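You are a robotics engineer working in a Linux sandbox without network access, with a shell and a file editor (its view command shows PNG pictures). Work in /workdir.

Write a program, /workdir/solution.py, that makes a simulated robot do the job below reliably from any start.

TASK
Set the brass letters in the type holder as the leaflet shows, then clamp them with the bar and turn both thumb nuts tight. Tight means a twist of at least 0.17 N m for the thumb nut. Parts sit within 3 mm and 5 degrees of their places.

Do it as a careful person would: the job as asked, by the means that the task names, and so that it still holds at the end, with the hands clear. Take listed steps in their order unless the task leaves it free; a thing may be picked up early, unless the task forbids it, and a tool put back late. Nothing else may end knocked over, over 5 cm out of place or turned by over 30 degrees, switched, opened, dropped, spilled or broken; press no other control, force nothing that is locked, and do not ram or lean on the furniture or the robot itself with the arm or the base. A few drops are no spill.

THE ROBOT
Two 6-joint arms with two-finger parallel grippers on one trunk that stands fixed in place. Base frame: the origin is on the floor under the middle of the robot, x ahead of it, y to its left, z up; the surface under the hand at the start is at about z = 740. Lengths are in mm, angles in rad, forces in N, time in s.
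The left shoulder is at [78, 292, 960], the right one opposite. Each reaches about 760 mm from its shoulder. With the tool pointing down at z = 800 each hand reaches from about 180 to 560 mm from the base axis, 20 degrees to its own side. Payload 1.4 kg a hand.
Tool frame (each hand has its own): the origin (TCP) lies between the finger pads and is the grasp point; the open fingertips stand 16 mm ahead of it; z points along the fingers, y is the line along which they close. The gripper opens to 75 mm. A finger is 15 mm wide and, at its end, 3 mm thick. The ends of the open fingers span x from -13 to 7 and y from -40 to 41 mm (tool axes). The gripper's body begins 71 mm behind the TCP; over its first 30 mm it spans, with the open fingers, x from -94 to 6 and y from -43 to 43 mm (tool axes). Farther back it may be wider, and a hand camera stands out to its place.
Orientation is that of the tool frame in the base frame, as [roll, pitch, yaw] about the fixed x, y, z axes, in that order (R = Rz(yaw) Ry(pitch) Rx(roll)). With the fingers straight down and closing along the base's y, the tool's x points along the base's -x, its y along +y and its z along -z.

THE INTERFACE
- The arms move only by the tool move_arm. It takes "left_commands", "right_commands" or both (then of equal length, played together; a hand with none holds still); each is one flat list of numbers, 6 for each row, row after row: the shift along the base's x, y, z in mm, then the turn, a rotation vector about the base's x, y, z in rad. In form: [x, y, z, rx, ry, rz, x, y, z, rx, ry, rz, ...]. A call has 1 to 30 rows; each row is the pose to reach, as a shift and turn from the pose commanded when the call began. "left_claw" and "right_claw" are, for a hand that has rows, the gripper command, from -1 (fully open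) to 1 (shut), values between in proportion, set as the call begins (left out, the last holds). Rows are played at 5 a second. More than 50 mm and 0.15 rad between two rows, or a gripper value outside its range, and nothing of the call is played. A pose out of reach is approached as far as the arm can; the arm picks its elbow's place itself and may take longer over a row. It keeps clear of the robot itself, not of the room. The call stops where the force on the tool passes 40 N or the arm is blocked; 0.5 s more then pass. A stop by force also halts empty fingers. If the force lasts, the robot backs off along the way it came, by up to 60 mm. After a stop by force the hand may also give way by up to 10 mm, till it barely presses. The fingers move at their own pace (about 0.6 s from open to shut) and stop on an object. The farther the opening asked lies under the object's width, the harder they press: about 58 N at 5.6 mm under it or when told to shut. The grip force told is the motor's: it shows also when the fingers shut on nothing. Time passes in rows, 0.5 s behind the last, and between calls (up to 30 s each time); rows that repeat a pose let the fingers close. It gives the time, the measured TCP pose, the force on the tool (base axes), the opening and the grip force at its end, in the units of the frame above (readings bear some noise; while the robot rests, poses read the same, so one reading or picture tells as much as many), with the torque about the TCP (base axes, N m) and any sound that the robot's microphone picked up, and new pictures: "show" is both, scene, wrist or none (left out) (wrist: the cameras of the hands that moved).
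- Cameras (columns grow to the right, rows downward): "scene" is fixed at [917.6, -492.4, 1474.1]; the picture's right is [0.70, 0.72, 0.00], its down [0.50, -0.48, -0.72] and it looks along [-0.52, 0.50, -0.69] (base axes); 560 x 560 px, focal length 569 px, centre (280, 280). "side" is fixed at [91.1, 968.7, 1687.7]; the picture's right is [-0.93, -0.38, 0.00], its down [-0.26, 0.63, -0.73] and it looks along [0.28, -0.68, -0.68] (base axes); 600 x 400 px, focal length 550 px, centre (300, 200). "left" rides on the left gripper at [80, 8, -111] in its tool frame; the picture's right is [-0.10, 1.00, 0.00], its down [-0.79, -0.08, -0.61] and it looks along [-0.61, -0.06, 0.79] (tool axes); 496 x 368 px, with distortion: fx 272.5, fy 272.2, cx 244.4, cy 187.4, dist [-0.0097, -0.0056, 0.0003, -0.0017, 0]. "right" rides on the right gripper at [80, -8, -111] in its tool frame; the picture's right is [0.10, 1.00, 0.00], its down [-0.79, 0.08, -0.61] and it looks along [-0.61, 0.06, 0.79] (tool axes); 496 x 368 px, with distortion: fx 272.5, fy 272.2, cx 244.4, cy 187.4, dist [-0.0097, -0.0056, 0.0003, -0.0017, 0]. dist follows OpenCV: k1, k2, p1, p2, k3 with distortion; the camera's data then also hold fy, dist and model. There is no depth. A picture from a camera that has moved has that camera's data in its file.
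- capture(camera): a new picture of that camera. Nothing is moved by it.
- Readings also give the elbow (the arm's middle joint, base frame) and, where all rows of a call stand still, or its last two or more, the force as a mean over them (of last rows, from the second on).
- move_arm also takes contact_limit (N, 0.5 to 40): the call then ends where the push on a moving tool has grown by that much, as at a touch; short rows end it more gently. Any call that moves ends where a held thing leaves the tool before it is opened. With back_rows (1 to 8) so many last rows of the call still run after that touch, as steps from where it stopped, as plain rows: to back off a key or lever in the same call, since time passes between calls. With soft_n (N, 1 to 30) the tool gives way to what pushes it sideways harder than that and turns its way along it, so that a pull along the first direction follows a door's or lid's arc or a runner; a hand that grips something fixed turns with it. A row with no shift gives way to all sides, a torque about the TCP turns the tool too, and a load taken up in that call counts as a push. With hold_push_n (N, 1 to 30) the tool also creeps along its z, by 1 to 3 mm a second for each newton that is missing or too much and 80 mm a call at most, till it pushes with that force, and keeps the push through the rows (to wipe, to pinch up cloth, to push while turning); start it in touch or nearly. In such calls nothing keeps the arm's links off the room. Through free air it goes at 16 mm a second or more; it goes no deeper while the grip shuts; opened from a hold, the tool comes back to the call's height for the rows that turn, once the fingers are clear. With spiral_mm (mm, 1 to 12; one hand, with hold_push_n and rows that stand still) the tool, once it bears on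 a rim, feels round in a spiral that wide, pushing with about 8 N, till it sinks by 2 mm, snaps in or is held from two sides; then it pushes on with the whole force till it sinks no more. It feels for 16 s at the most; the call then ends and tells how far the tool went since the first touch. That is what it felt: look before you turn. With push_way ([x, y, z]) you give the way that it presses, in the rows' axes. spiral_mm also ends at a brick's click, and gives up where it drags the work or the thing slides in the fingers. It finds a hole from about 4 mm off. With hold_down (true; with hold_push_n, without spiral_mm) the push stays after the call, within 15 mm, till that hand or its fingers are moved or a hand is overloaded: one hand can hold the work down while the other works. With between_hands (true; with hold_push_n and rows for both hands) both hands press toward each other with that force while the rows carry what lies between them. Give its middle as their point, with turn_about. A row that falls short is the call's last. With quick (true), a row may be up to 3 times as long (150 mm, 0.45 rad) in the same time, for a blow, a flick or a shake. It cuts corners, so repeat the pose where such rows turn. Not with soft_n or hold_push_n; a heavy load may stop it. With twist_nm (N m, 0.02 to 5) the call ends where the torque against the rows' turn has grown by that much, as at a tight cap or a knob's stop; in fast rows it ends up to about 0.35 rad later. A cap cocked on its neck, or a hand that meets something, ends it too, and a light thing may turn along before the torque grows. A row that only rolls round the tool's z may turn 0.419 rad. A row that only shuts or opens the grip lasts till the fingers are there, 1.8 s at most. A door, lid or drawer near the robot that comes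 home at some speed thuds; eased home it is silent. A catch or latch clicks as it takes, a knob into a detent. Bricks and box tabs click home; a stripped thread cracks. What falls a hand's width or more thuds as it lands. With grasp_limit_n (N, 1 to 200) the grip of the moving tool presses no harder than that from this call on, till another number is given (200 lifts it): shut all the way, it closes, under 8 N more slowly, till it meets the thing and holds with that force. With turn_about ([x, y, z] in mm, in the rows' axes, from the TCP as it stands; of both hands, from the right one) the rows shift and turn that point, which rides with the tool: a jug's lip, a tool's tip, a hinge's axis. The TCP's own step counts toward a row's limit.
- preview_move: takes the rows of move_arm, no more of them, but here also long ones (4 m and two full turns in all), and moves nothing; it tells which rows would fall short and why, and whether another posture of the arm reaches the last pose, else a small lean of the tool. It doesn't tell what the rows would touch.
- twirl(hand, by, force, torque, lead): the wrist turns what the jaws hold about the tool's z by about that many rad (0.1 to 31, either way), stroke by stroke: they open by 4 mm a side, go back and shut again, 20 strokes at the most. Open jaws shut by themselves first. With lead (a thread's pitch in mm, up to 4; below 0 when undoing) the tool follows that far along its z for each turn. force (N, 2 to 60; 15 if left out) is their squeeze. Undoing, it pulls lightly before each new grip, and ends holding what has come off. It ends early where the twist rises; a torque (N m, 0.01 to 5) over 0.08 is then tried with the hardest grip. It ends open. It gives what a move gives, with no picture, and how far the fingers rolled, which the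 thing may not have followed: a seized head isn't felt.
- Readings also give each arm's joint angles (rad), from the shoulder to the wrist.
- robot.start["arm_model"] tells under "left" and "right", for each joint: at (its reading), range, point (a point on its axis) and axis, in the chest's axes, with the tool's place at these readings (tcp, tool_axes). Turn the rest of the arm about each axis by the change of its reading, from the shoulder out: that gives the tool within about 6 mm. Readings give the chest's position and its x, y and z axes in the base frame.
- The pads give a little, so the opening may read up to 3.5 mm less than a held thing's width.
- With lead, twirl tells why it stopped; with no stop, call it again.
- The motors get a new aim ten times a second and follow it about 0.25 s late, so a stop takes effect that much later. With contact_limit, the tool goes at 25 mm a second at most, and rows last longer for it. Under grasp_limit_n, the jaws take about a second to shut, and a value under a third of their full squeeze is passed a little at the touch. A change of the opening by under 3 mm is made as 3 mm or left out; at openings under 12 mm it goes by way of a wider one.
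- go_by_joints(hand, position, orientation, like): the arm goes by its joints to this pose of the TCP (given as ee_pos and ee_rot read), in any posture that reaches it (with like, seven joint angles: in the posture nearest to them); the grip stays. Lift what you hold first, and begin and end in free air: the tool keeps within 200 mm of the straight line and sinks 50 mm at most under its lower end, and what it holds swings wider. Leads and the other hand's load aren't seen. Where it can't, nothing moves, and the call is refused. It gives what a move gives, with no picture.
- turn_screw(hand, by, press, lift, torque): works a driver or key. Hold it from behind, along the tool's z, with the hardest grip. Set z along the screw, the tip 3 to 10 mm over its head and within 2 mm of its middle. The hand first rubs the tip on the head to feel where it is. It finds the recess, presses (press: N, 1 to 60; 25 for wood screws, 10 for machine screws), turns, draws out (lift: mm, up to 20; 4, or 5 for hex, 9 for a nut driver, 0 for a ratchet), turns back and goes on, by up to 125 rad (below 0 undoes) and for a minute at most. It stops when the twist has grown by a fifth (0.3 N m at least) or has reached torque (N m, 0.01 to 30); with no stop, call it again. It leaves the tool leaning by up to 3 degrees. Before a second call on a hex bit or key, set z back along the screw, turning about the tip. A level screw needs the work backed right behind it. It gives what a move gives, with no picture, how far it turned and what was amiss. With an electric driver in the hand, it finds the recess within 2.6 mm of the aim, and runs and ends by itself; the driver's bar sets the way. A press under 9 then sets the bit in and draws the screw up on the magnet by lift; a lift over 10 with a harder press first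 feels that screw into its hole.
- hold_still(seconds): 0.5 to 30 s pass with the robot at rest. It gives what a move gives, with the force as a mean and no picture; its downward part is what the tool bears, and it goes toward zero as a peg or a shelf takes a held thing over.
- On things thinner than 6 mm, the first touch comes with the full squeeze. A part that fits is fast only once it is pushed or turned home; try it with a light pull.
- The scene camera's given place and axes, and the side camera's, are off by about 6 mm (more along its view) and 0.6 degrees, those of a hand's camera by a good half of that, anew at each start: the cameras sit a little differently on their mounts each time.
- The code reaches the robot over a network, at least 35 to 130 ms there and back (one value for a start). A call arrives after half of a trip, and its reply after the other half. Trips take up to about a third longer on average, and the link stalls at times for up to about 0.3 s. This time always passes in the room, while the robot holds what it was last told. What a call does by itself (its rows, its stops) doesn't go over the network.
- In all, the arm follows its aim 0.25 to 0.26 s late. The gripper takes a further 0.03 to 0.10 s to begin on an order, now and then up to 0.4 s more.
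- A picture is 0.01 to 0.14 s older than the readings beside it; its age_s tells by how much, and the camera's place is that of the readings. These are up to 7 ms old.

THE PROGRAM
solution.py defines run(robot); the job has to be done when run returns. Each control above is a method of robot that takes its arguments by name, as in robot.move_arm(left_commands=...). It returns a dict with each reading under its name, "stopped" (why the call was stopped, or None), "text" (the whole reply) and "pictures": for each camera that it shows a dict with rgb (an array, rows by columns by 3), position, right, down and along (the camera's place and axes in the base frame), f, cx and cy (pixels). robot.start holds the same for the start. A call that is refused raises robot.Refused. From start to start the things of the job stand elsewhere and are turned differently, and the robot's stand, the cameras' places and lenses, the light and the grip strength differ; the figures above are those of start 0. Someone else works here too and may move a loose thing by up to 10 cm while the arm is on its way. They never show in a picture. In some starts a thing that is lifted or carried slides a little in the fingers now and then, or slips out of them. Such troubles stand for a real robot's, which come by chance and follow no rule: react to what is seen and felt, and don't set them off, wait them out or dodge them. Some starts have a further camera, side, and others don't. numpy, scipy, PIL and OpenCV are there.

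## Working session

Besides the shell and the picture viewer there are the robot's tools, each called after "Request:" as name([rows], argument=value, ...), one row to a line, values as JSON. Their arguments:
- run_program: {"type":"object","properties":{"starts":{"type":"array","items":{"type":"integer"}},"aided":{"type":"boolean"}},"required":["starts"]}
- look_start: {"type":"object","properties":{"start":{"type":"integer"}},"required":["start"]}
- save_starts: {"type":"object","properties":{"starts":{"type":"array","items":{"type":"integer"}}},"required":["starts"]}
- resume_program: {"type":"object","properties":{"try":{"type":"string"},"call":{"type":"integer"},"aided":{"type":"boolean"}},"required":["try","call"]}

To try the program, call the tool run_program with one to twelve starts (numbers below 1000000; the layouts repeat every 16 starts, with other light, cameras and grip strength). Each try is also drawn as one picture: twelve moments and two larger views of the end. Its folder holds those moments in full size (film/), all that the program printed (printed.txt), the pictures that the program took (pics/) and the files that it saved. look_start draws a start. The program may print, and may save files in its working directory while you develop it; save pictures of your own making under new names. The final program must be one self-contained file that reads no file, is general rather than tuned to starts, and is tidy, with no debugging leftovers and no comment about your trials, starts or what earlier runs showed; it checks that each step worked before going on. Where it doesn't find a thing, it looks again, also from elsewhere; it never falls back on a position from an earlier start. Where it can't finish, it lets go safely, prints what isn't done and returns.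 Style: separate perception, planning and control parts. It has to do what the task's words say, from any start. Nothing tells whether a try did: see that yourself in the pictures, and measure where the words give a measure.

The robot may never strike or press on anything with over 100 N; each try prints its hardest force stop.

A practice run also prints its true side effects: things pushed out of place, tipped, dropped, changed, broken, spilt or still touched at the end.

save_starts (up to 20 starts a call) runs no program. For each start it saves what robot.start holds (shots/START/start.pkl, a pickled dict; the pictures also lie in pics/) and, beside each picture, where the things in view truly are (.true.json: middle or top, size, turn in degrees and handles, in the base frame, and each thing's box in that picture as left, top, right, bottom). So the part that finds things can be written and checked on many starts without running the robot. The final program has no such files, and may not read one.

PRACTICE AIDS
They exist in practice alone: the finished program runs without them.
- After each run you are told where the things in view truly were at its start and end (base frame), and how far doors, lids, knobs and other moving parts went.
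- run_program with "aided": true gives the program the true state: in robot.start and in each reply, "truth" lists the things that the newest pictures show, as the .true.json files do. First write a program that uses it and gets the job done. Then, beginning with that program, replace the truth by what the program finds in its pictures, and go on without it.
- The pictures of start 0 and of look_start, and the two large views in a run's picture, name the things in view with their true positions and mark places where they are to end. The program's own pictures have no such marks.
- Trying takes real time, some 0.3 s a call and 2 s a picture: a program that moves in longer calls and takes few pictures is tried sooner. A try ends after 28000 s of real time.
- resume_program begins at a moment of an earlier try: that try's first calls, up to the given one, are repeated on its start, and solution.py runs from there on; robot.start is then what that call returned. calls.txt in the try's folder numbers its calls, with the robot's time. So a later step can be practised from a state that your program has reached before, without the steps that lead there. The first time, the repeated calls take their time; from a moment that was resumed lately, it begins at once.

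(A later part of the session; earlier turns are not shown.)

```bash
cd /workdir && cat sm.sh lg.sh tl.sh && ./sm.sh 037 | cut -c1-220 | head -90
```

```text
#!/bin/bash
# sm.sh RUNPREFIX: one summary per start
for d in runs/$1_start*; do echo "== $d $(grep -c '^  pick' $d/log.txt) picks, $(grep -c '^  inspect' $d/log.txt) inspects, $(grep -c '^  search' $d/log.txt) searches, $(grep -c 'lower_bar' $d/log.txt) lowers, $(grep -c 'sank' $d/log.txt) touches, $(grep -c 'make_room' $d/log.txt) make_room; $(grep '^END' $d/log.txt | cut -c1-32)"; grep -h "^Trying\|^BUG\|SOUND\|STOPPED\|REFUSED\|Not done\|DEV" $d/log.txt | cut -c1-110 | sort | uniq -c | sort -rn | head -8; done
#!/bin/bash
# compact log: lg.sh run_dir
grep -v "^       " runs/$1/log.txt | awk '!/look #/' | sed -E 's/^  (recover|search) .*\[/  \1 [/; s/ cost [0-9.]+//; s/  \[t([0-9]+) c([0-9]+)\]/ @\1/; s/^ +//' | cut -c1-110 | awk '/^stands/&&/True/{next}{printf "%s%s", $0, (/^pick/||/^Trying/||/^recover/||/^inspect/)?"; ":"\n"}'
#!/bin/bash
# tl.sh RUN [lines]: log from the bar on, without repeats
awk '/pick bar|seek_bar/{f=1} f' runs/$1/log.txt | grep -v "^     turn" | cut -c1-150 | head -${2:-90}
== runs/037_start30 25 picks, 13 inspects, 5 searches, 1 lowers, 0 touches, 0 make_room; END t3631 call 1553 mishaps 2 ro
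      1 Trying again: the right hand did not get hold of the I.
      1 Trying again: the right arm stopped: stopped in row 3 (right hand): the held thing left the tool; the commande
      1 DEV LIMIT
      1      STOPPED stopped in row 3 (right hand): the held thing left the tool; the commanded pose is now the measur
== runs/037_start31 31 picks, 27 inspects, 3 searches, 0 lowers, 6 touches, 0 make_room; END t2343 call 1250 mishaps 3 ro
      2 Trying again: the left arm stopped: stopped in row 7 (left hand): the held thing left the tool; the commanded 
      2      STOPPED stopped in row 7 (left hand): the held thing left the tool; the commanded pose is now the measure
      1 Trying again: the V is not as it was.
== runs/037_start34 34 picks, 27 inspects, 11 searches, 0 lowers, 10 touches, 0 make_room; END t2434 call 1312 mishaps 10 r
      4 Trying again: the I is not as it was.
      2 Trying again: the R is not as it was.
      1 Trying again: the right arm stopped: stopped in row 4 (right hand): the held thing left the tool; the commande
      1 Trying again: the right arm stopped: stopped in row 21 (right hand): the held thing left the tool; the command
      1 Trying again: the E is not as it was.
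      1 Trying again: the A is not as it was.
      1      STOPPED stopped in row 4 (right hand): the held thing left the tool; the commanded pose is now the measur
      1      STOPPED stopped in row 21 (right hand): the held thing left the tool; the commanded pose is now the measu
== runs/037_start38 36 picks, 26 inspects, 4 searches, 2 lowers, 15 touches, 1 make_room; END t2662 call 1409 mishaps 6 ro
      1 Trying again: the right arm stopped: stopped in row 8 (right hand): the held thing left the tool; the commande
      1 Trying again: the left arm stopped: stopped in row 5 (left hand): the held thing left the tool; the commanded 
      1 Trying again: the left arm stopped: stopped in row 19 (left hand): the held thing left the tool; the commanded
      1 Trying again: the left arm stopped: stopped in row 17 (left hand): the held thing left the tool; the commanded
      1 Trying again: the R is not as it was.
      1 Trying again: the E is not as it was.
      1      STOPPED stopped in row 8 (right hand): the held thing left the tool; the commanded pose is now the measur
      1      STOPPED stopped in row 5 (left hand): the held thing left the tool; the commanded pose is now the measure
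== runs/037_start39 23 picks, 12 inspects, 0 searches, 0 lowers, 4 touches, 0 make_room; END t1911 call 1033 mishaps 0 ro
== runs/037_start40 32 picks, 14 inspects, 0 searches, 0 lowers, 7 touches, 2 make_room; END t2482 call 1361 mishaps 5 ro
      4 Trying again: the left hand did not get hold of the E.
      1 Trying again: the right arm stopped: stopped in row 6 (right hand): the held thing left the tool; the commande
      1      STOPPED stopped in row 6 (right hand): the held thing left the tool; the commanded pose is now the measur
== runs/037_start41 21 picks, 10 inspects, 0 searches, 1 lowers, 7 touches, 0 make_room; END t1924 call 1080 mishaps 0 ro
== runs/037_start42 23 picks, 4 inspects, 0 searches, 0 lowers, 13 touches, 0 make_room; END t1915 call 1059 mishaps 0 ro
== runs/037_start43 21 picks, 6 inspects, 0 searches, 1 lowers, 8 touches, 0 make_room; END t2085 call 1116 mishaps 0 ro
== runs/037_start44 31 picks, 20 inspects, 26 searches, 1 lowers, 7 touches, 0 make_room; END t2316 call 1242 mishaps 6 ro
      2 Trying again: the left arm finds no way there.
      1 Trying again: the left arm stopped: stopped in row 6 (left hand): the held thing left the tool; the commanded 
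      1 Trying again: the left arm stopped: stopped in row 10 (left hand): the held thing left the tool; the commanded
      1 Trying again: the left arm stopped: out of reach.
      1 Trying again: the E is not as it was.
      1      STOPPED stopped in row 6 (left hand): the held thing left the tool; the commanded pose is now the measure
      1      STOPPED stopped in row 10 (left hand): the held thing left the tool; the commanded pose is now the measur
== runs/037_start45 36 picks, 36 inspects, 0 searches, 0 lowers, 11 touches, 3 make_room; END t2423 call 1314 mishaps 9 ro
      2 Trying again: the right arm stopped: stopped in row 6 (right hand): the held thing left the tool; the commande
      2 Trying again: the right arm stopped: out of reach.
      2 Trying again: the left arm stopped: stopped in row 7 (left hand): the held thing left the tool; the commanded 
      2      STOPPED stopped in row 7 (left hand): the held thing left the tool; the commanded pose is now the measure
      2      STOPPED stopped in row 6 (right hand): the held thing left the tool; the commanded pose is now the measur
      1 Trying again: the left arm stopped: stopped in row 6 (left hand): the held thing left the tool; the commanded 
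      1 Trying again: the left arm stopped: stopped in row 2 (left hand): the held thing left the tool; the commanded 
      1 Trying again: the O is not as it was.
== runs/037_start46 29 picks, 14 inspects, 6 searches, 1 lowers, 26 touches, 0 make_room; END t2903 call 1390 mishaps 4 ro
      1 Trying again: the right arm stopped: stopped in row 6 (right hand): the held thing left the tool; the commande
      1 Trying again: the left arm stopped: stopped in row 6 (left hand): the held thing left the tool; the commanded 
      1 Trying again: the I is not as it was.
      1 Trying again: the E is not as it was.
      1      STOPPED stopped in row 6 (right hand): the held thing left the tool; the commanded pose is now the measur
      1      STOPPED stopped in row 6 (left hand): the held thing left the tool; the commanded pose is now the measure
```

```bash
cd /workdir && wc -l runs/037_start30/log.txt && tail -60 runs/037_start30/log.txt | cut -c1-200
```

```text
579 runs/037_start30/log.txt
     look #318 l t3010 n28 jump [ 0.5 -0.1  0.7]
     look #319 l t3015 n50 jump [-0.1 -0.5  0.2]
     bar end #319 None 0.50 0.38 0.53
     locate_bar False [150.2  91.6   8.1 154.2  91.4   1.4] [634.3  85.1 748.7]
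  seek_bar   [t3015 c1374]
     look #320 l t3018 n158 jump [ 0.5 -1.3  0.2]
     look #321 l t3028 n183 jump [ 0.2 -0.1  0.6]
     look #322 l t3038 n141 jump [ 0.1 -0.5  0.5]
     look #323 l t3048 n131 jump [-0.6 -0.2  0.3]
     look #324 l t3057 n136 jump [ 0.2 -0.  -0.5]
     look #325 l t3069 n46 jump [-0.1  0.2  0.4]
     look #326 l t3078 n51 jump [-0.1 -0.1  0.4]
     look #327 r t3098 n98 jump [ 0.2 -0.2  0.3]
     look #328 l t3118 n77 jump [-0.4  0.2  0.3]
     look #329 r t3135 n101 jump [-0.5 -0.   0.2]
     look #330 l t3152 n149 jump [ 0.  -0.1  0.2]
     look #331 l t3162 n183 jump [ 0.1  0.1 -0.5]
     look #332 l t3175 n52 jump [0.1 0.2 0.2]
     look #333 l t3187 n86 jump [-0.2  0.8 -0.2]
     look #334 l t3198 n44 jump [-0.1  0.3  0.1]
     look #335 r t3214 n91 jump [-0.6  0.2 -0.3]
     look #336 r t3225 n58 jump [ 0.1 -0.3  0.3]
     look #337 r t3235 n56 jump [0.2 0.4 0.2]
     look #338 l t3252 n101 jump [-0.9  1.   0.3]
     look #339 r t3270 n176 jump [ 0.1 -0.1  0.3]
     look #340 l t3287 n80 jump [-0.6  0.6  0.2]
     look #341 r t3303 n69 jump [-0.6 -0.1  0.4]
     look #342 r t3314 n0 jump [0. 0. 0.]
     look #343 r t3323 n0 jump [ 0. -0.  0.]
     look #344 r t3333 n42 jump [-0.4 -0.5 -0.1]
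     look #345 r t3342 n0 jump [0. 0. 0.]
  seek_bar   [t3342 c1472]
     look #346 r t3353 n83 jump [-0.4  0.2  0.1]
     look #347 r t3362 n72 jump [-0.4 -0.  -0.2]
     look #348 r t3372 n52 jump [0.1 0.1 0.2]
     look #349 r t3382 n100 jump [-0.2  0.2  0.5]
     look #350 r t3393 n70 jump [-0.3 -0.1  0. ]
     look #351 r t3403 n144 jump [0.3 0.4 0.3]
     look #352 r t3414 n113 jump [-0.1  0.   0. ]
     look #353 r t3426 n0 jump [ 0. -0.  0.]
     look #354 r t3435 n57 jump [-0.2 -0.5 -0.1]
     look #355 r t3445 n56 jump [0.2 0.1 0.5]
     look #356 r t3457 n0 jump [0. 0. 0.]
     look #357 r t3471 n97 jump [-0.6  0.1 -0.6]
     look #358 r t3483 n0 jump [-0. -0. -0.]
     look #359 r t3495 n0 jump [-0. -0.  0.]
     look #360 r t3505 n158 jump [ 0.7 -0.5 -0.9]
     look #361 l t3524 n124 jump [-0.6 -0.4  0.5]
     look #362 l t3534 n174 jump [ 0.  -0.5  0.3]
     look #363 l t3545 n137 jump [-0.2 -0.2 -0. ]
     look #364 l t3556 n77 jump [-0.4 -0.3  0.2]
     look #365 l t3566 n48 jump [-0.2 -0.3  0.1]
     look #366 l t3577 n86 jump [-0.   0.1  0.2]
     look #367 l t3590 n34 jump [-0.2 -0.3 -0.2]
     look #368 l t3601 n45 jump [-0.5  0.1 -0.3]
     look #369 l t3610 n35 jump [-0.   0.3  0.1]
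     look #370 l t3620 n0 jump [-0. -0.  0.]
     look #371 l t3631 n52 jump [0.1 0.4 0.2]
DEV LIMIT
END t3631 call 1553 mishaps 2 rows ['ORRAVEL', 'ATELIER'] F!(489,216,763) P!(357,279,763) nut!(451,-270,753) nut(349,-284,753) lump?(510,-373,761)
```

```bash
cd /workdir && ./tl.sh 037_start30 75; cat src/90_job.py
```

```text
  pick bar(450,-371,760) right w21 cost 1.6 last  [t1304 c754]
     look #139 r t1310 n42 jump [ 0.  -1.2  0.1]
  lay_bar   [t1317 c763]
     look #140 r t1322 n128 jump [-1.3  1.  -0.6] held [-3.   0.   0.2 -0.   0.8 -0. ] f0.60 o0.94
       go      [-0.  -0.  45.4] [-0.3 -0.  45.3] F[-0.2 -0.8 -2.8]
     look #141 r t1327 n104 jump [ 0.7 -0.5  0.6] held [-0.5  0.  -0.  -0.   0.1 -0. ] f0.62 o0.92
       go      [-0.3  0.9 41. ] [-0.4  0.9 41.1] F[ 0.3  0.6 -3. ]
     look #142 r t1341 n129 jump [ 1.   0.1 -0.9]
     look #143 r t1346 n80 jump [ 0.4 -0.1  0.4]
     bar end #143 [ 481.8 -125.3  775.4] 1.17 0.52 0.77
     look #144 l t1357 n111 jump [-0.2  0.4 -1. ]
     look #145 l t1361 n112 jump [-0.  -0.3  0.4]
     bar end #145 [482.4  97.8 775.2] 1.19 0.48 0.87
     locate_bar True [ 0.  -8.4 37.   0.3 -8.4 37. ] [482.1 -14.7 781. ]
  lower_bar_end 0  [t1361 c789]
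  pick bar(482,-15,781) right w21 cost 0.3 last  [t1361 c789]
     look #146 r t1372 n107 jump [-0.   0.5 -1.2]
     close_in [2.  1.2 2.5] x1 [ 0.3 -0.1  1.5]
     STOPPED stopped in row 3 (right hand): the held thing left the tool; the commanded pose is now the measured one
Trying again: the right arm stopped: stopped in row 3 (right hand): the held thing left the tool; the commanded pose is now the measured one.
  recover   [t1381 c800]
     shut to 0.0
     look #147 r t1389 n80 jump [ 0.2 -0.6  0.2]
  seek_bar   [t1389 c804]
     look #148 r t1393 n147 jump [ 0.5 -1.3  0.4]
     look #149 r t1402 n0 jump [-0.  0.  0.]
     look #150 r t1410 n0 jump [ 0. -0.  0.]
     look #151 r t1419 n149 jump [ 0.5 -0.5 -0.2]
     look #152 r t1429 n96 jump [ 0.4 -0.5  0.2]
     look #153 r t1440 n43 jump [ 0.6 -1.3 -0.3]
     look #154 l t1461 n117 jump [-1.2 -1.1  1.1]
     look #155 l t1471 n182 jump [-0.2 -0.6  0.6]
     look #156 r t1488 n98 jump [-0.7  0.3  0. ]
     look #157 r t1501 n37 jump [0.4 0.1 0. ]
     look #158 r t1506 n36 jump [0.2 0.5 0.4]
     bar end #158 None 0.81 0.67 0.44
     look #159 r t1510 n24 jump [0.6 0.9 0.9]
     look #160 r t1515 n48 jump [ 0.3 -0.2  0.2]
     bar end #160 None 0.74 0.61 0.53
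     look #161 r t1522 n0 jump [0. 0. 0.]
     look #162 r t1524 n0 jump [ 0. -0.  0.]
     bar end #162 None 0.64 0.54 0.64
     look #163 r t1528 n15 jump [0.5 0.1 0.8]
     look #164 r t1531 n42 jump [-0.3  1.2  0.5]
     bar end #164 None 0.72 0.50 0.59
     locate_bar False [142.5 -64.6  11.4 136.7 -64.7  13.9] [621.4 -71.2 756.7]
  seek_bar   [t1531 c861]
     look #165 r t1534 n128 jump [0.1 0.6 0.5]
     look #166 r t1542 n0 jump [ 0. -0. -0.]
     look #167 r t1553 n141 jump [-0.1  0.5  0.7]
     look #168 r t1562 n124 jump [-0.7  0.2 -0.6]
     look #169 r t1572 n94 jump [-0.7  0.2  0.8]
     look #170 l t1590 n183 jump [-0.1 -0.2  0.8]
     look #171 r t1608 n85 jump [0.6 0.4 1.4]
     look #172 r t1617 n172 jump [ 0.  -0.7  1.1]
     look #173 l t1636 n122 jump [-0.7 -0.3  0.6]
     look #174 l t1646 n179 jump [ 0.1  0.3 -0.6]
     look #175 r t1665 n108 jump [-0.2 -0.5  0.7]
     look #176 r t1676 n110 jump [ 0.5 -0.1  0. ]
     look #177 r t1688 n44 jump [0.7 0.6 0.7]
     look #178 r t1692 n34 jump [-0.4  1.9  0.1]
     bar end #178 None 0.41 0.36 0.42
     look #179 r t1696 n28 jump [0.4 0.1 0.6]
     look #180 r t1701 n66 jump [0.1 1.4 0.1]
     bar end #180 None 0.46 0.45 0.38
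     look #181 r t1705 n16 jump [0.5 0.6 0.7]
     look #182 r t1708 n0 jump [ 0. -0.  0.]
     bar end #182 None 0.60 0.59 0.37
     look #183 r t1716 n0 jump [ 0. -0.  0.]
     look #184 r t1718 n0 jump [ 0. -0.  0.]
     bar end #184 None 0.68 0.52 0.54
     locate_bar False [ 148.5 -100.4    9.4  151.  -100.4    7.6] [ 631.5 -106.9  752.5]
  seek_bar   [t1718 c930]
     look #185 r t1723 n134 jump [0.3 0.3 0.3]
     look #186 r t1731 n149 jump [-0.1  0.5  0.4]
# ======================================================================================
# The job
# ======================================================================================


class Job(Worker):
    """Decides from the state of the table what to do next, till all is done."""

    PARTS = len(KIT) + 3  # the blocks, the bar and two nuts
    PATIENCE = 60  # steps that may pass without progress

    def __init__(self, robot):
        super().__init__(robot)
        self.places = [slot_places(*row) for row in ROWS]
        self.rows = [[] for _ in ROWS]  # the blocks that stand in their places
        self.nuts = [None, None]  # the nuts on the studs
        self.untightened = [0, 1, 0]  # the first nut is tried again once the second has drawn the bar down
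        self.proofed = self.upset = False
        self.spots, self.searched = [], 0

    def loose(self, kind):
        return [thing for thing in self.world.things if thing.kind == kind and thing.read and not thing.done]

    def make(self, move):
        self.pick(move)
        self.put(self.hands[move.side], move.target)

    def clear(self, thing):
        """Take one step toward having a part read and standing free."""
        if not thing.read and thing.looks < 3:
            return self.inspect(thing)
        move = plan_away(self.world, thing)
        if move:
            return self.make(move)
        self.make_room(thing)

    def make_room(self, thing):
        """Move away a neighbour that keeps the fingers from a part. If that is no help, take the part anyhow."""
        thing.barred = []
        others = [other for other in self.world.things if other is not thing and not other.done
                  and other.kind not in ("bar", *SPARES) and norm(other.middle - thing.middle) < 70]
        for other in sorted(others, key=lambda other: norm(other.middle - thing.middle)):
            if not other.read and other.looks < 3:
                return self.inspect(other)
            move = plan_away(self.world, other)
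            if move:
                return self.make(move)
        if thing.looks < 2 or thing.kind in ("bar", "lump"):
            return self.inspect(thing)
        ground = max(self.world.grounds(thing.middle + 15 * way)[-1] for way in (X, -X, Y, -Y))
        thing.kind, thing.pose = "lump", resting("lump", RESTS[0], thing.middle, ground)
        thing.read, thing.looks = False, 3
        thing.distrust()
        self.clear(thing)

    def search(self):
        """Look at the next stretch of the table, beginning where a part last went missing."""
        if self.searched and not self.spots:  # what is missing may have been taken for another letter
            for thing in self.world.things:
                thing.looks = 0
                thing.distrust()
        if self.world.lost is not None or not self.spots:
            centre = self.world.holder[:3, 3] if self.world.lost is None else self.world.lost
            self.spots, self.searched, self.world.lost = plan_search(self.world, centre), 0, None
        self.searched += 1
        self.peek(self.spots.pop(0), 280)

    def seek(self):
        """Take one step toward finding a part that is needed and not known."""
        things = sorted(self.world.things, key=lambda thing: thing.looks)
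        unread = [thing for thing in things if not thing.read]
        blocks = sorted((thing for thing in things if thing.kind in WIDTHS and thing.read and not thing.done),
                        key=lambda block: (not self.world.surplus(block), block.lead))
        unsure = [block for block in blocks if (block.lead < 9 or self.world.surplus(block)) and block.looks < 2]
        lying = [block for block in blocks if not block.upright and block.kind not in SPARES]
        if unread and unread[0].looks < 3:
            self.inspect(unread[0])
        elif len(things) < self.PARTS and (self.world.lost is not None or self.searched < 6):
            self.search()
        elif unread:
            self.clear(unread[self.mishaps % len(unread)])
        elif unsure:
            self.inspect(unsure[0])
        elif lying and (len(things) >= self.PARTS or self.world.surplus(lying[0])):
            self.clear(lying[0])  # a face is read best from above
        else:
            self.search()

    def set_letter(self, row, places):
        letter, place = places[len(row)]
        blocks = self.loose(letter)
        strays = [thing for thing in self.world.things if not thing.done and self.world.on_holder(thing)]
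        moves = [plan_letter(self.world, block, place) for block in blocks if not strays or strays == [block]]
        move = min(filter(None, moves), key=lambda move: move.cost, default=None)
        if move and move.thing.lead < 3.5 and move.thing.looks < 2:
            self.inspect(move.thing)
        elif move and move.last:
            self.pick(move)
            self.seat(self.hands[move.side], move.target, len(row) == len(places) - 1)
            if self.confirm(self.hands[move.side], letter, move.target):
                move.thing.pose, move.thing.done, move.thing.looks = move.target, True, 0
                row.append(move.thing)
                self.world.doubt = False
            else:
                move.thing.distrust()
        elif move:
            self.make(move)
        elif strays:
            self.clear(max(strays, key=lambda thing: thing.middle[1] + 3 * thing.middle[2] - 8 * thing.looks))
        elif blocks:
            self.clear(blocks[0])
        else:
            self.seek()

    def confirm(self, hand, letter, place):
        """Whether a letter stands at its place, as seen from where the hand is or else from above."""
        if self.world.stands(self.look(hand, False), letter, place):
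            return True
        view = self.peek(carry(place, TYPE_HEIGHT * Z), 170)
        return bool(view and self.world.stands(view, letter, place))

    def proofread(self):
        """Read both rows anew. From a letter that is not as it should be, the rest of its row counts as loose."""
        view = self.peek(carry(self.world.holder, TYPE_HEIGHT * Z), 200)
        for row in self.rows:
            for count, block in enumerate(row):
                if not (view and self.world.stands(view, block.kind, block.pose)
                        or self.confirm(self.nearest_hands(block.middle)[0], block.kind, block.pose)):
                    for other in row[count:]:
                        other.done = False
                    block.distrust()
                    del row[count:]
                    self.peek(block.middle, 170)
                    break
        self.world.doubt = False

    @property
    def bar(self):
        return next((thing for thing in self.world.things if thing.kind == "bar"), None)

    def seek_bar(self):
        """Look for the bar, first where it was last seen, then all over the table."""
        centre = self.calibration.fixture(2)[:3, 3] if self.world.lost is None else self.world.lost
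        views, self.world.lost = [], None
        for spot in plan_search(self.world, centre):
            views += filter(None, [self.peek(spot, 350)])
            if views and self.world.find_bar(views[-3:]):
                return

    def view_bar(self, bar):
        """Look at each end of the bar from two sides, and if need be from two others. Tells whether both were found."""
        across, ends, holes = bar.pose[:3, 0] * np.copysign(1, bar.pose[0, 0]), carry(bar.pose, STUDS), [None, None]
        for end in sorted((0, 1), key=lambda end: self.nearest_hands(ends[end])[0].side not in self.out):
            for distance, slants in ((170, (0, 0.65)), (200, (0.9, 0.25))):
                if holes[end] is None:
                    views = [self.peek(ends[end], distance, aslant * across - Z, observe=False) for aslant in slants]
                    holes[end] = find_bar_end(views, bar.pose, STUDS[end]) if all(views) else None
        return self.world.locate_bar(bar, holes)

    def set_bar(self):
        world, bar = self.world, self.bar
        if not bar:
            return self.seek_bar()
        if not self.view_bar(bar):
            world.things.remove(bar)
            world.lost = bar.middle
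            return None
        offsets = world.holes(bar) - STUDS - BAR_SEAT * Z
        if (abs(offsets) > (8, 45, 26)).any():
            move = plan_bar(world, bar)
            if not move:
                return self.make_room(bar)
            self.pick(move)
            return self.lay_bar(self.hands[move.side], move.target)
        ends = np.flatnonzero(norm(offsets) > 4)
        moves = [(move, end) for end in ends for move in [plan_bar_end(world, bar, end)] if move]
        if moves:  # an end that has fallen short of its stud comes first
            self.lower_bar_end(*min(moves, key=lambda entry: entry[0].cost + offsets[entry[1], 2] / 4))
        elif not len(ends):
            bar.pose, bar.done = world.holder @ pose(BAR_SEAT * Z), True

    def view_nut(self, end):
        """The height of the nut on a stud, as seen from aside; None if there is none."""
        view = self.peek(carry(self.world.holder, STUDS[end] + THREAD_TOP * Z), 170, (0.5, 0, -1))
        return view and self.world.nut_height(view, end)

    def note_nut(self, end, height):
        """Take note of what sits on a stud: a nut at this height, or nothing."""
        world = self.world
        world.things = [thing for thing in world.things if world.stud_under(thing) != end]
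        self.nuts[end] = height and Thing("nut", world.holder @ pose(STUDS[end] + height * Z), True, done=True)
        world.things += filter(None, [self.nuts[end]])

    def set_nut(self, end):
        height = self.view_nut(end)
        if height:
            return self.note_nut(end, height)
        nuts = self.loose("nut")
        plans = [plan for plan in (plan_nut(self.world, nut, end) for nut in nuts if nut.upright) if plan[0]]
        move, stroke = min(plans, key=lambda plan: plan[0].cost, default=(None, None))
        if move and move.last:
            self.pick(move)
            self.start_nut(self.hands[move.side], stroke, move.grasp)
            self.note_nut(end, THREAD_TOP)
        elif move:
            self.make(move)
        elif nuts:
            self.clear(nuts[self.mishaps % len(nuts)])
        else:
            self.seek()

    def tighten(self, end):
        nut = self.nuts[end]
        stroke = min(sum(plan_strokes(self.world, end, [nut]), []), key=lambda stroke: stroke.cost)
        height, torque = self.run_down(stroke, end)
        height = height or self.view_nut(end)
        self.note_nut(end, height)
        if not height:
            self.world.lost = nut.middle
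        elif torque >= self.TIGHT and height < CLAMPED + 2.5:
            self.untightened.pop(0)

    def advance(self):
        """Do the next thing that needs doing."""
        unset = [(row, places) for row, places in zip(self.rows, self.places) if len(row) < len(places)]
        covered = self.bar and self.world.on_holder(self.bar) and not unset
        if not self.surveyed:
            self.survey()
        elif self.astray > 1:
            self.follow_holder()
        elif not covered and (self.world.doubt or not (unset or self.proofed)):
            self.proofread()
            self.proofed = not unset
        elif unset:
            self.proofed = False
            self.set_letter(*unset[0])
        elif not (self.bar and self.bar.done):
            self.set_bar()
        elif self.nuts[self.untightened[0]]:
            self.tighten(self.untightened[0])
        else:
            self.set_nut(self.untightened[0])

    def undone(self):
        """What is still to be done, in words."""
        steps = [f"setting {word[len(row):]} of {word}" for row, (word, *_) in zip(self.rows, ROWS) if len(row) < len(word)]
        steps += [] if self.bar and self.bar.done else ["laying the bar"]
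        return steps + [f"tightening the {('right', 'left')[end]} nut" for end in sorted(set(self.untightened))]

    def attempt(self, step):
        """Take a step, after clearing up from a mishap in the one before. Tells whether it went through."""
        try:
            if self.upset:
                self.recover()
            self.upset = False
            step()
        except Exception as trouble:  # whatever it was, things are looked at anew
            print(f"Trying again: {trouble}.")
            self.upset, self.mishaps = True, self.mishaps + 1
        return not self.upset

    def withdraw(self):
        for side in sorted(self.out):
            self.park(self.hands[side])

    def run(self):
        best, idle = 0, 0
        while self.undone() and idle < self.PATIENCE:
            self.attempt(self.advance)
            progress = sum(thing.done for thing in self.world.things) + 3 - len(self.untightened)
            best, idle = (progress, 0) if progress > best else (best, idle + 1)
        if not any(self.attempt(self.withdraw) for _ in range(4)):
            for hand in self.hands.values():
                hand.grip(OPEN)
        print("Not done: " + "; ".join(self.undone()) + "." if self.undone() else "The type is set and clamped.")


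def run(robot):
    Job(robot).run()
```

```bash
cd /workdir && cat src/85_work.py
```

```text
# ======================================================================================
# Control: handling the parts
# ======================================================================================


class Worker(Scout):
    """Takes parts up and sets them down. A held part is not among the world's things."""

    BAR_GRIP, NUT_GRIP = 30.0, 20.0
    TIGHT = 0.26  # N m beyond the arm's own friction; 0.17 is asked for

    def take_hold(self, move, force=200.0):
        hand, thing, kind = self.hands[move.side], move.thing, move.thing.kind
        planned = thing.pose
        thing.barred.append((move.side, move.grasp))
        self.travel_to(hand, standoff(planned @ move.grasp), move.width + move.play)
        view = self.look(hand, thing.read)
        change = gap(thing.pose, planned)
        if thing not in self.world.things or thing.kind != kind or norm(change[:3]) > 9 or norm(change[3:]) > 12 * DEG:
            thing.barred.pop()
            raise Interrupted(f"the {kind} is not as it was")
        place = self.world.pinpoint(view, thing)
        goal = place @ move.grasp
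        if self.world.space([thing]).room(thing.pose @ move.grasp, move.width + move.play) < -1.5:
            raise Interrupted(f"something is in the way at the {kind}")
        above = nudge(goal, 0.55 * gap(standoff(goal), goal))
        if not thing.read and self.world.on_holder(thing):  # it may lie down in a slot, so the fingers go to the rails
            goal = shifted(goal, -np.clip(carry(goal, hand.balls()[:, :3])[:, 2].min() - TABLE - RAIL, 0, 10) * Z)
        if not hand.reaches(hand.line([above, goal])):
            raise Interrupted(f"the {move.side} arm cannot get at the {kind}")
        hand.arrive(above, 3.0)
        hand.go(goal, 7.0)
        hand.close_in(goal)
        offset = gap(inv(hand.tool) @ place, inv(move.grasp)) * (1, 0, 1, 0, 1, 0)
        hand.grip(0, force)
        if not thing.read:
            thing.looks = 0
        if not (-3.5 < hand.opening - move.width < 1.5 if thing.read else hand.opening > 6):
            thing.distrust()
            raise Interrupted(f"the {move.side} hand did not get hold of the {kind}")
        hand.held, hand.hold, hand.width = thing, nudge(inv(move.grasp), offset), hand.opening + 0.8
        self.world.things.remove(thing)
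        return hand

    def pick(self, move):
        hand = self.take_hold(move)
        move.thing.barred = []
        if self.world.stud_under(move.thing) is not None and hand.is_caught():
            self.let_go(hand)
            raise Interrupted(f"the {move.thing.kind} is fast on a stud")
        hand.retreat()

    def let_go(self, hand, bearing=True):
        thing = hand.held
        thing.pose, hand.held = hand.tool @ hand.hold, None
        thing.grain, thing.views, thing.looks = 9.0, [], 0
        self.world.things.append(thing)
        if bearing:
            hand.relax()
        hand.grip(hand.width + 9)
        hand.retreat()

    def bring(self, hand, target):
        """Carry the held part over a pose, and see how it sits in the fingers."""
        self.travel_to(hand, standoff(target @ inv(hand.hold)))
        return self.look(hand)

    def put(self, hand, target):
        """Set the held part down on a level top."""
        thing = hand.held
        self.bring(hand, target)
        goal = target @ inv(hand.hold)
        if self.world.space().room(goal, hand.width + 9) < -1.5 or self.world.crowded(target, thing.kind):
            raise Interrupted("the place to put it down is not free")
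        down = shifted(goal, (-2.5 if thing.read else -6.0) * Z)
        if not hand.reaches(hand.line(shifted(down, -3 * Z))):
            raise Interrupted(f"the {hand.side} arm cannot get down there")
        hand.go(shifted(goal, 8 * Z))
        hand.go(down, 4.0, free=False)
        self.let_go(hand)
        thing.pose = self.world.settled(thing)
        self.look(hand)

    def seat(self, hand, goal, last):
        """Set the held block in its slot, one edge of its foot first, and slide it up to its neighbour.

        The last block of a row has no room to spare, so it goes down along its neighbour's side.
        """
        world, kind, depth = self.world, hand.held.kind, RAIL - FLOOR
        axes, outward = world.holder[:3, :3], np.sign(carry(inv(world.holder), goal[:3, 3])[0])
        at = lambda *offset: in_slot(world, goal, *offset) @ inv(hand.hold)
        height = lambda: gap(hand.tool @ hand.hold, goal)[2]
        y, away, along = (0.0, 3, axes @ (0, -2.5, 0)) if last else (8.5, 0, 0 * Z)
        self.bring(hand, in_slot(world, goal, 2, 10, 0, SLOT_TILT, away))
        world.doubt = True
        for x in (2.5, 1.5, 3.5):
            hand.arrive(at(x, 10, depth + 8, SLOT_TILT, away), 1.5)
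            self.take_aim(hand)
            if last:
                hand.go(at(x, 0, depth + 6, SLOT_TILT, away), 3.0, 1.6 * along, False)
                hand.press(at(x, 0, depth + 6, SLOT_TILT, away), along)
            hand.go(at(x, y, depth - 1.5, SLOT_TILT, away), 3.0, along, False)
            hand.go([at(-2, y, depth - 2.5, SLOT_TILT, away), at(-1.5, y, 0.5, 2, away / 2)], 2.5,
                    along + axes @ (-0.5, 0, -0.5), False)
            for push in (1.5, 3.0, 4.5):
                if height() > 0.6 * depth:
                    hand.press(at(-2, y, 2, SLOT_TILT - 2, away), 0.7 * along + axes @ (-push, 0, -0.5), 12, 1.55)
            if height() < 0.6 * depth:
                hand.go(at(0, -1, 0), 3.0, axes @ (0, -3, -0.8), False)
                hand.press(at(0, 0, 0), axes @ (1.5 * outward, -3, -2))
                if height() < 0.3 * depth:
                    return self.let_go(hand)
            hand.relax()
            hand.go(shifted(hand.tool, 8 * Z), 4.0, free=False)
        raise Interrupted(f"the {kind} does not go into its slot")

    def lay_bar(self, hand, goal):
        """Bring the held bar over the studs and let it go just above them."""
        self.bring(hand, goal)
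        hand.arrive(shifted(goal @ inv(hand.hold), 9 * Z), 2.0)
        self.take_aim(hand)
        hand.arrive(goal @ inv(hand.hold), 1.0)
        self.let_go(hand, False)

    def feel(self, hand, at, hole, load=0 * Z):
        """Feel a hole of the held part onto a stud, by landing on its tip and sliding about. Tells whether it sank on.

        at gives the tool's pose for a shift of the hole from the tip; load is the part's weight that others bear.
        """
        tip, groping = carry(at(0 * Z) @ hand.hold, hole), Groping()
        shift = lambda: carry(hand.tool @ hand.hold, hole) - tip
        for _ in range(6):
            aim = groping.landing()
            hand.go([at(shift() * (1, 1, 0) + (aim[2] + 4) * Z), at(aim + 4 * Z)], 3.0, load, False)
            hand.go(at(aim - Z), 2.0, load - Z, False)
            hand.press(at(aim - 4 * Z), load - 1.5 * Z, 10, 1.55)
            groping.strays.append((shift() - aim) * (1, 1, 0))
            if groping.sank(shift(), shift()):
                return True
            for _ in range(3):
                start = shift()
                aim = groping.sweep(start)
                hand.press(at(aim - 4 * Z), load - Z + 0.6 * unit((aim - start) * (1, 1, 0)), 10, 1.55)
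                if groping.sank(start, shift()):
                    return True
            if hand.is_caught(load):  # it had sunk on from the first, and the thread has taken it
                return True
        return False

    def lower_bar_end(self, move, end):
        """Take one end of the bar that lies on the studs, feel its hole onto the stud and bring it down."""
        tips = carry(self.world.holder, STUDS + STUD_TOP * Z)
        far = carry(self.world.holder, STUDS[1 - end] + self.world.holes(move.thing)[1 - end, 2] * Z)
        hand, load = self.take_hold(move, self.BAR_GRIP), -WEIGHTS["bar"] / 2 * Z
        at = lambda shift: bar_between(tips[end] + shift, far) @ inv(hand.hold)
        if self.feel(hand, at, STUDS[end], load):
            hand.go(at((BAR_SEAT - STUD_TOP) * Z), 3.0, load - 2 * Z, False)
            hand.press(at((BAR_SEAT - STUD_TOP) * Z), load - 4 * Z, 12, 1.55)
        self.let_go(hand)
        move.thing.pose = bar_between(carry(move.thing.pose, STUDS[end]), far)

    def pinch_nut(self, hand, force):
        hand.grip(0, force)
        if abs(hand.opening - 2 * NUT_RADIUS) > 3.5:
            raise Interrupted("the nut is not between the fingers")

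    def turn(self, hand, stroke, height):
        """One clockwise stroke, with a grip that slips before the thread is harmed."""
        self.pinch_nut(hand, self.NUT_GRIP)
        tools = stroke.tool(height - PITCH * stroke.steps / 2 / np.pi, stroke.steps)
        hand.glide(hand.joints(tools), force=-1.5 * Z, free=False)

    def pull_tight(self, hand, stroke, height):
        """Turn the nut on in small steps with the hardest grip till it resists enough. Gives the torque that it took.

        The first steps are made with open fingers, and tell how much of the reading is the arm's own.
        """
        def step(turned):
            hand.glide(hand.joints(stroke.tool(height, np.array([turned]))), free=False)
            return hand.twist()

        turned, torque, most = 10 * DEG, 0.0, 0.0
        idle = np.mean([step(share * turned) for share in (0.4, 0.7, 1.0)])
        self.pinch_nut(hand, 200.0)
        while most < self.TIGHT and turned < stroke.angle:
            turned += (5.0 if torque < 0.1 else 2.5) * DEG
            torque = step(turned) - idle
            most = max(most, torque)
        return most

    def start_nut(self, hand, stroke, grasp):
        """Feel the held nut onto its stud and give it the first turn."""
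        goal = stroke.tool(STUD_TOP) @ inv(grasp)
        at = lambda shift: shifted(goal, shift) @ inv(hand.hold)
        self.bring(hand, goal)
        for _ in range(2):
            hand.arrive(at(7 * Z), 2.0)
            if not self.take_aim(hand).held and hand.opening < NUT_RADIUS:
                raise Interrupted("the nut is no longer between the fingers")
            if self.feel(hand, at, 0 * Z):
                break
        else:
            raise Interrupted("the nut does not go onto its stud")
        felt = hand.tool @ hand.hold  # the touch tells better than the pictures how deep it sits in the fingers
        hand.hold = inv(hand.tool) @ shifted(felt, (TABLE + THREAD_TOP - felt[2, 3]) * Z)
        hand.press(at((THREAD_TOP - STUD_TOP) * Z), -2 * Z, 8)
        self.turn(hand, replace(stroke, pinch=stroke.pinch @ inv(grasp) @ inv(hand.hold)), THREAD_TOP)
        self.let_go(hand)

    def run_down(self, stroke, end):
        """Turn the nut on a stud by a few strokes, and tight if it gets home. Gives its height and the torque it took."""
        hand, wide = self.hands[stroke.side], 2 * NUT_RADIUS + 11
        self.travel_to(hand, standoff(stroke.tool(THREAD_TOP)), wide)
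        height = self.world.nut_height(self.look(hand, False), end)
        if height is None:
            return None, 0.0
        height, lead, torque = np.clip(height, CLAMPED, STUD_TOP), PITCH * stroke.angle / 2 / np.pi, 0.0
        needed, most = int((height - CLAMPED + 0.6) / lead), int(7 * np.pi / stroke.angle)
        hand.arrive(stroke.tool(height + 16), 2.0)
        hand.go(stroke.tool(height), 5.0)
        for count in range(min(needed, most)):
            hand.close_in(stroke.tool(height))
            self.turn(hand, stroke, height)
            height = max(height - lead, CLAMPED)
            hand.relax()
            hand.grip(wide)
            if count + 1 < most or needed <= most:  # the way back is higher, lest a finger catch on the bar
                hand.go(stroke.tool(height + NUT_HEIGHT, stroke.angle), 5.0)
                hand.glide(hand.joints(stroke.tool(height + NUT_HEIGHT, stroke.angle - stroke.steps)))
                hand.arrive(stroke.tool(height + NUT_HEIGHT), 4.0)
                hand.go(stroke.tool(height), 4.0)
        if needed <= most:
            hand.close_in(stroke.tool(height))
            torque = self.pull_tight(hand, stroke, height)
            hand.relax()
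            hand.grip(wide)
        hand.retreat()
        return self.world.nut_height(self.look(hand, False), end), torque

    def recover(self):
        """After a mishap: get clear of things, put down what is still held, and see where it went."""
        for hand in [self.hands[side] for side in self.out]:
            if hand.held:
                hand.grip(0, rows=4)
                if hand.opening < max(hand.width - 9, 6):
                    self.world.lost, hand.held = carry(hand.tool, hand.hold[:3, 3]), None
            if hand.held:
                hand.held.pose = hand.tool @ hand.hold
                on_studs = hand.held.kind == "bar" and abs(self.world.holes(hand.held) - STUDS).max(1).min() < STUD_TOP + 2
                if on_studs or self.world.stud_under(hand.held) is not None and hand.is_caught():
                    self.let_go(hand)
            if not hand.held:
                hand.grip(min(max(hand.opening, hand.width) + 9, OPEN))
            if self.world.space().clearance(hand.tool, hand.balls()) < 14 and hand.tool[2, 3] < CRUISE + 40:
                hand.retreat()
            hand.forget_aim()
            hand.find_aim()
            self.look(hand, self.surveyed)
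            if hand.held:
                targets = plan_aside(self.world, hand.side, hand.held, hand.hold, hand.width)
                if not targets:
                    raise Interrupted(f"there is no place to put the {hand.held.kind} down")
                self.put(hand, targets[self.mishaps % len(targets)])
```

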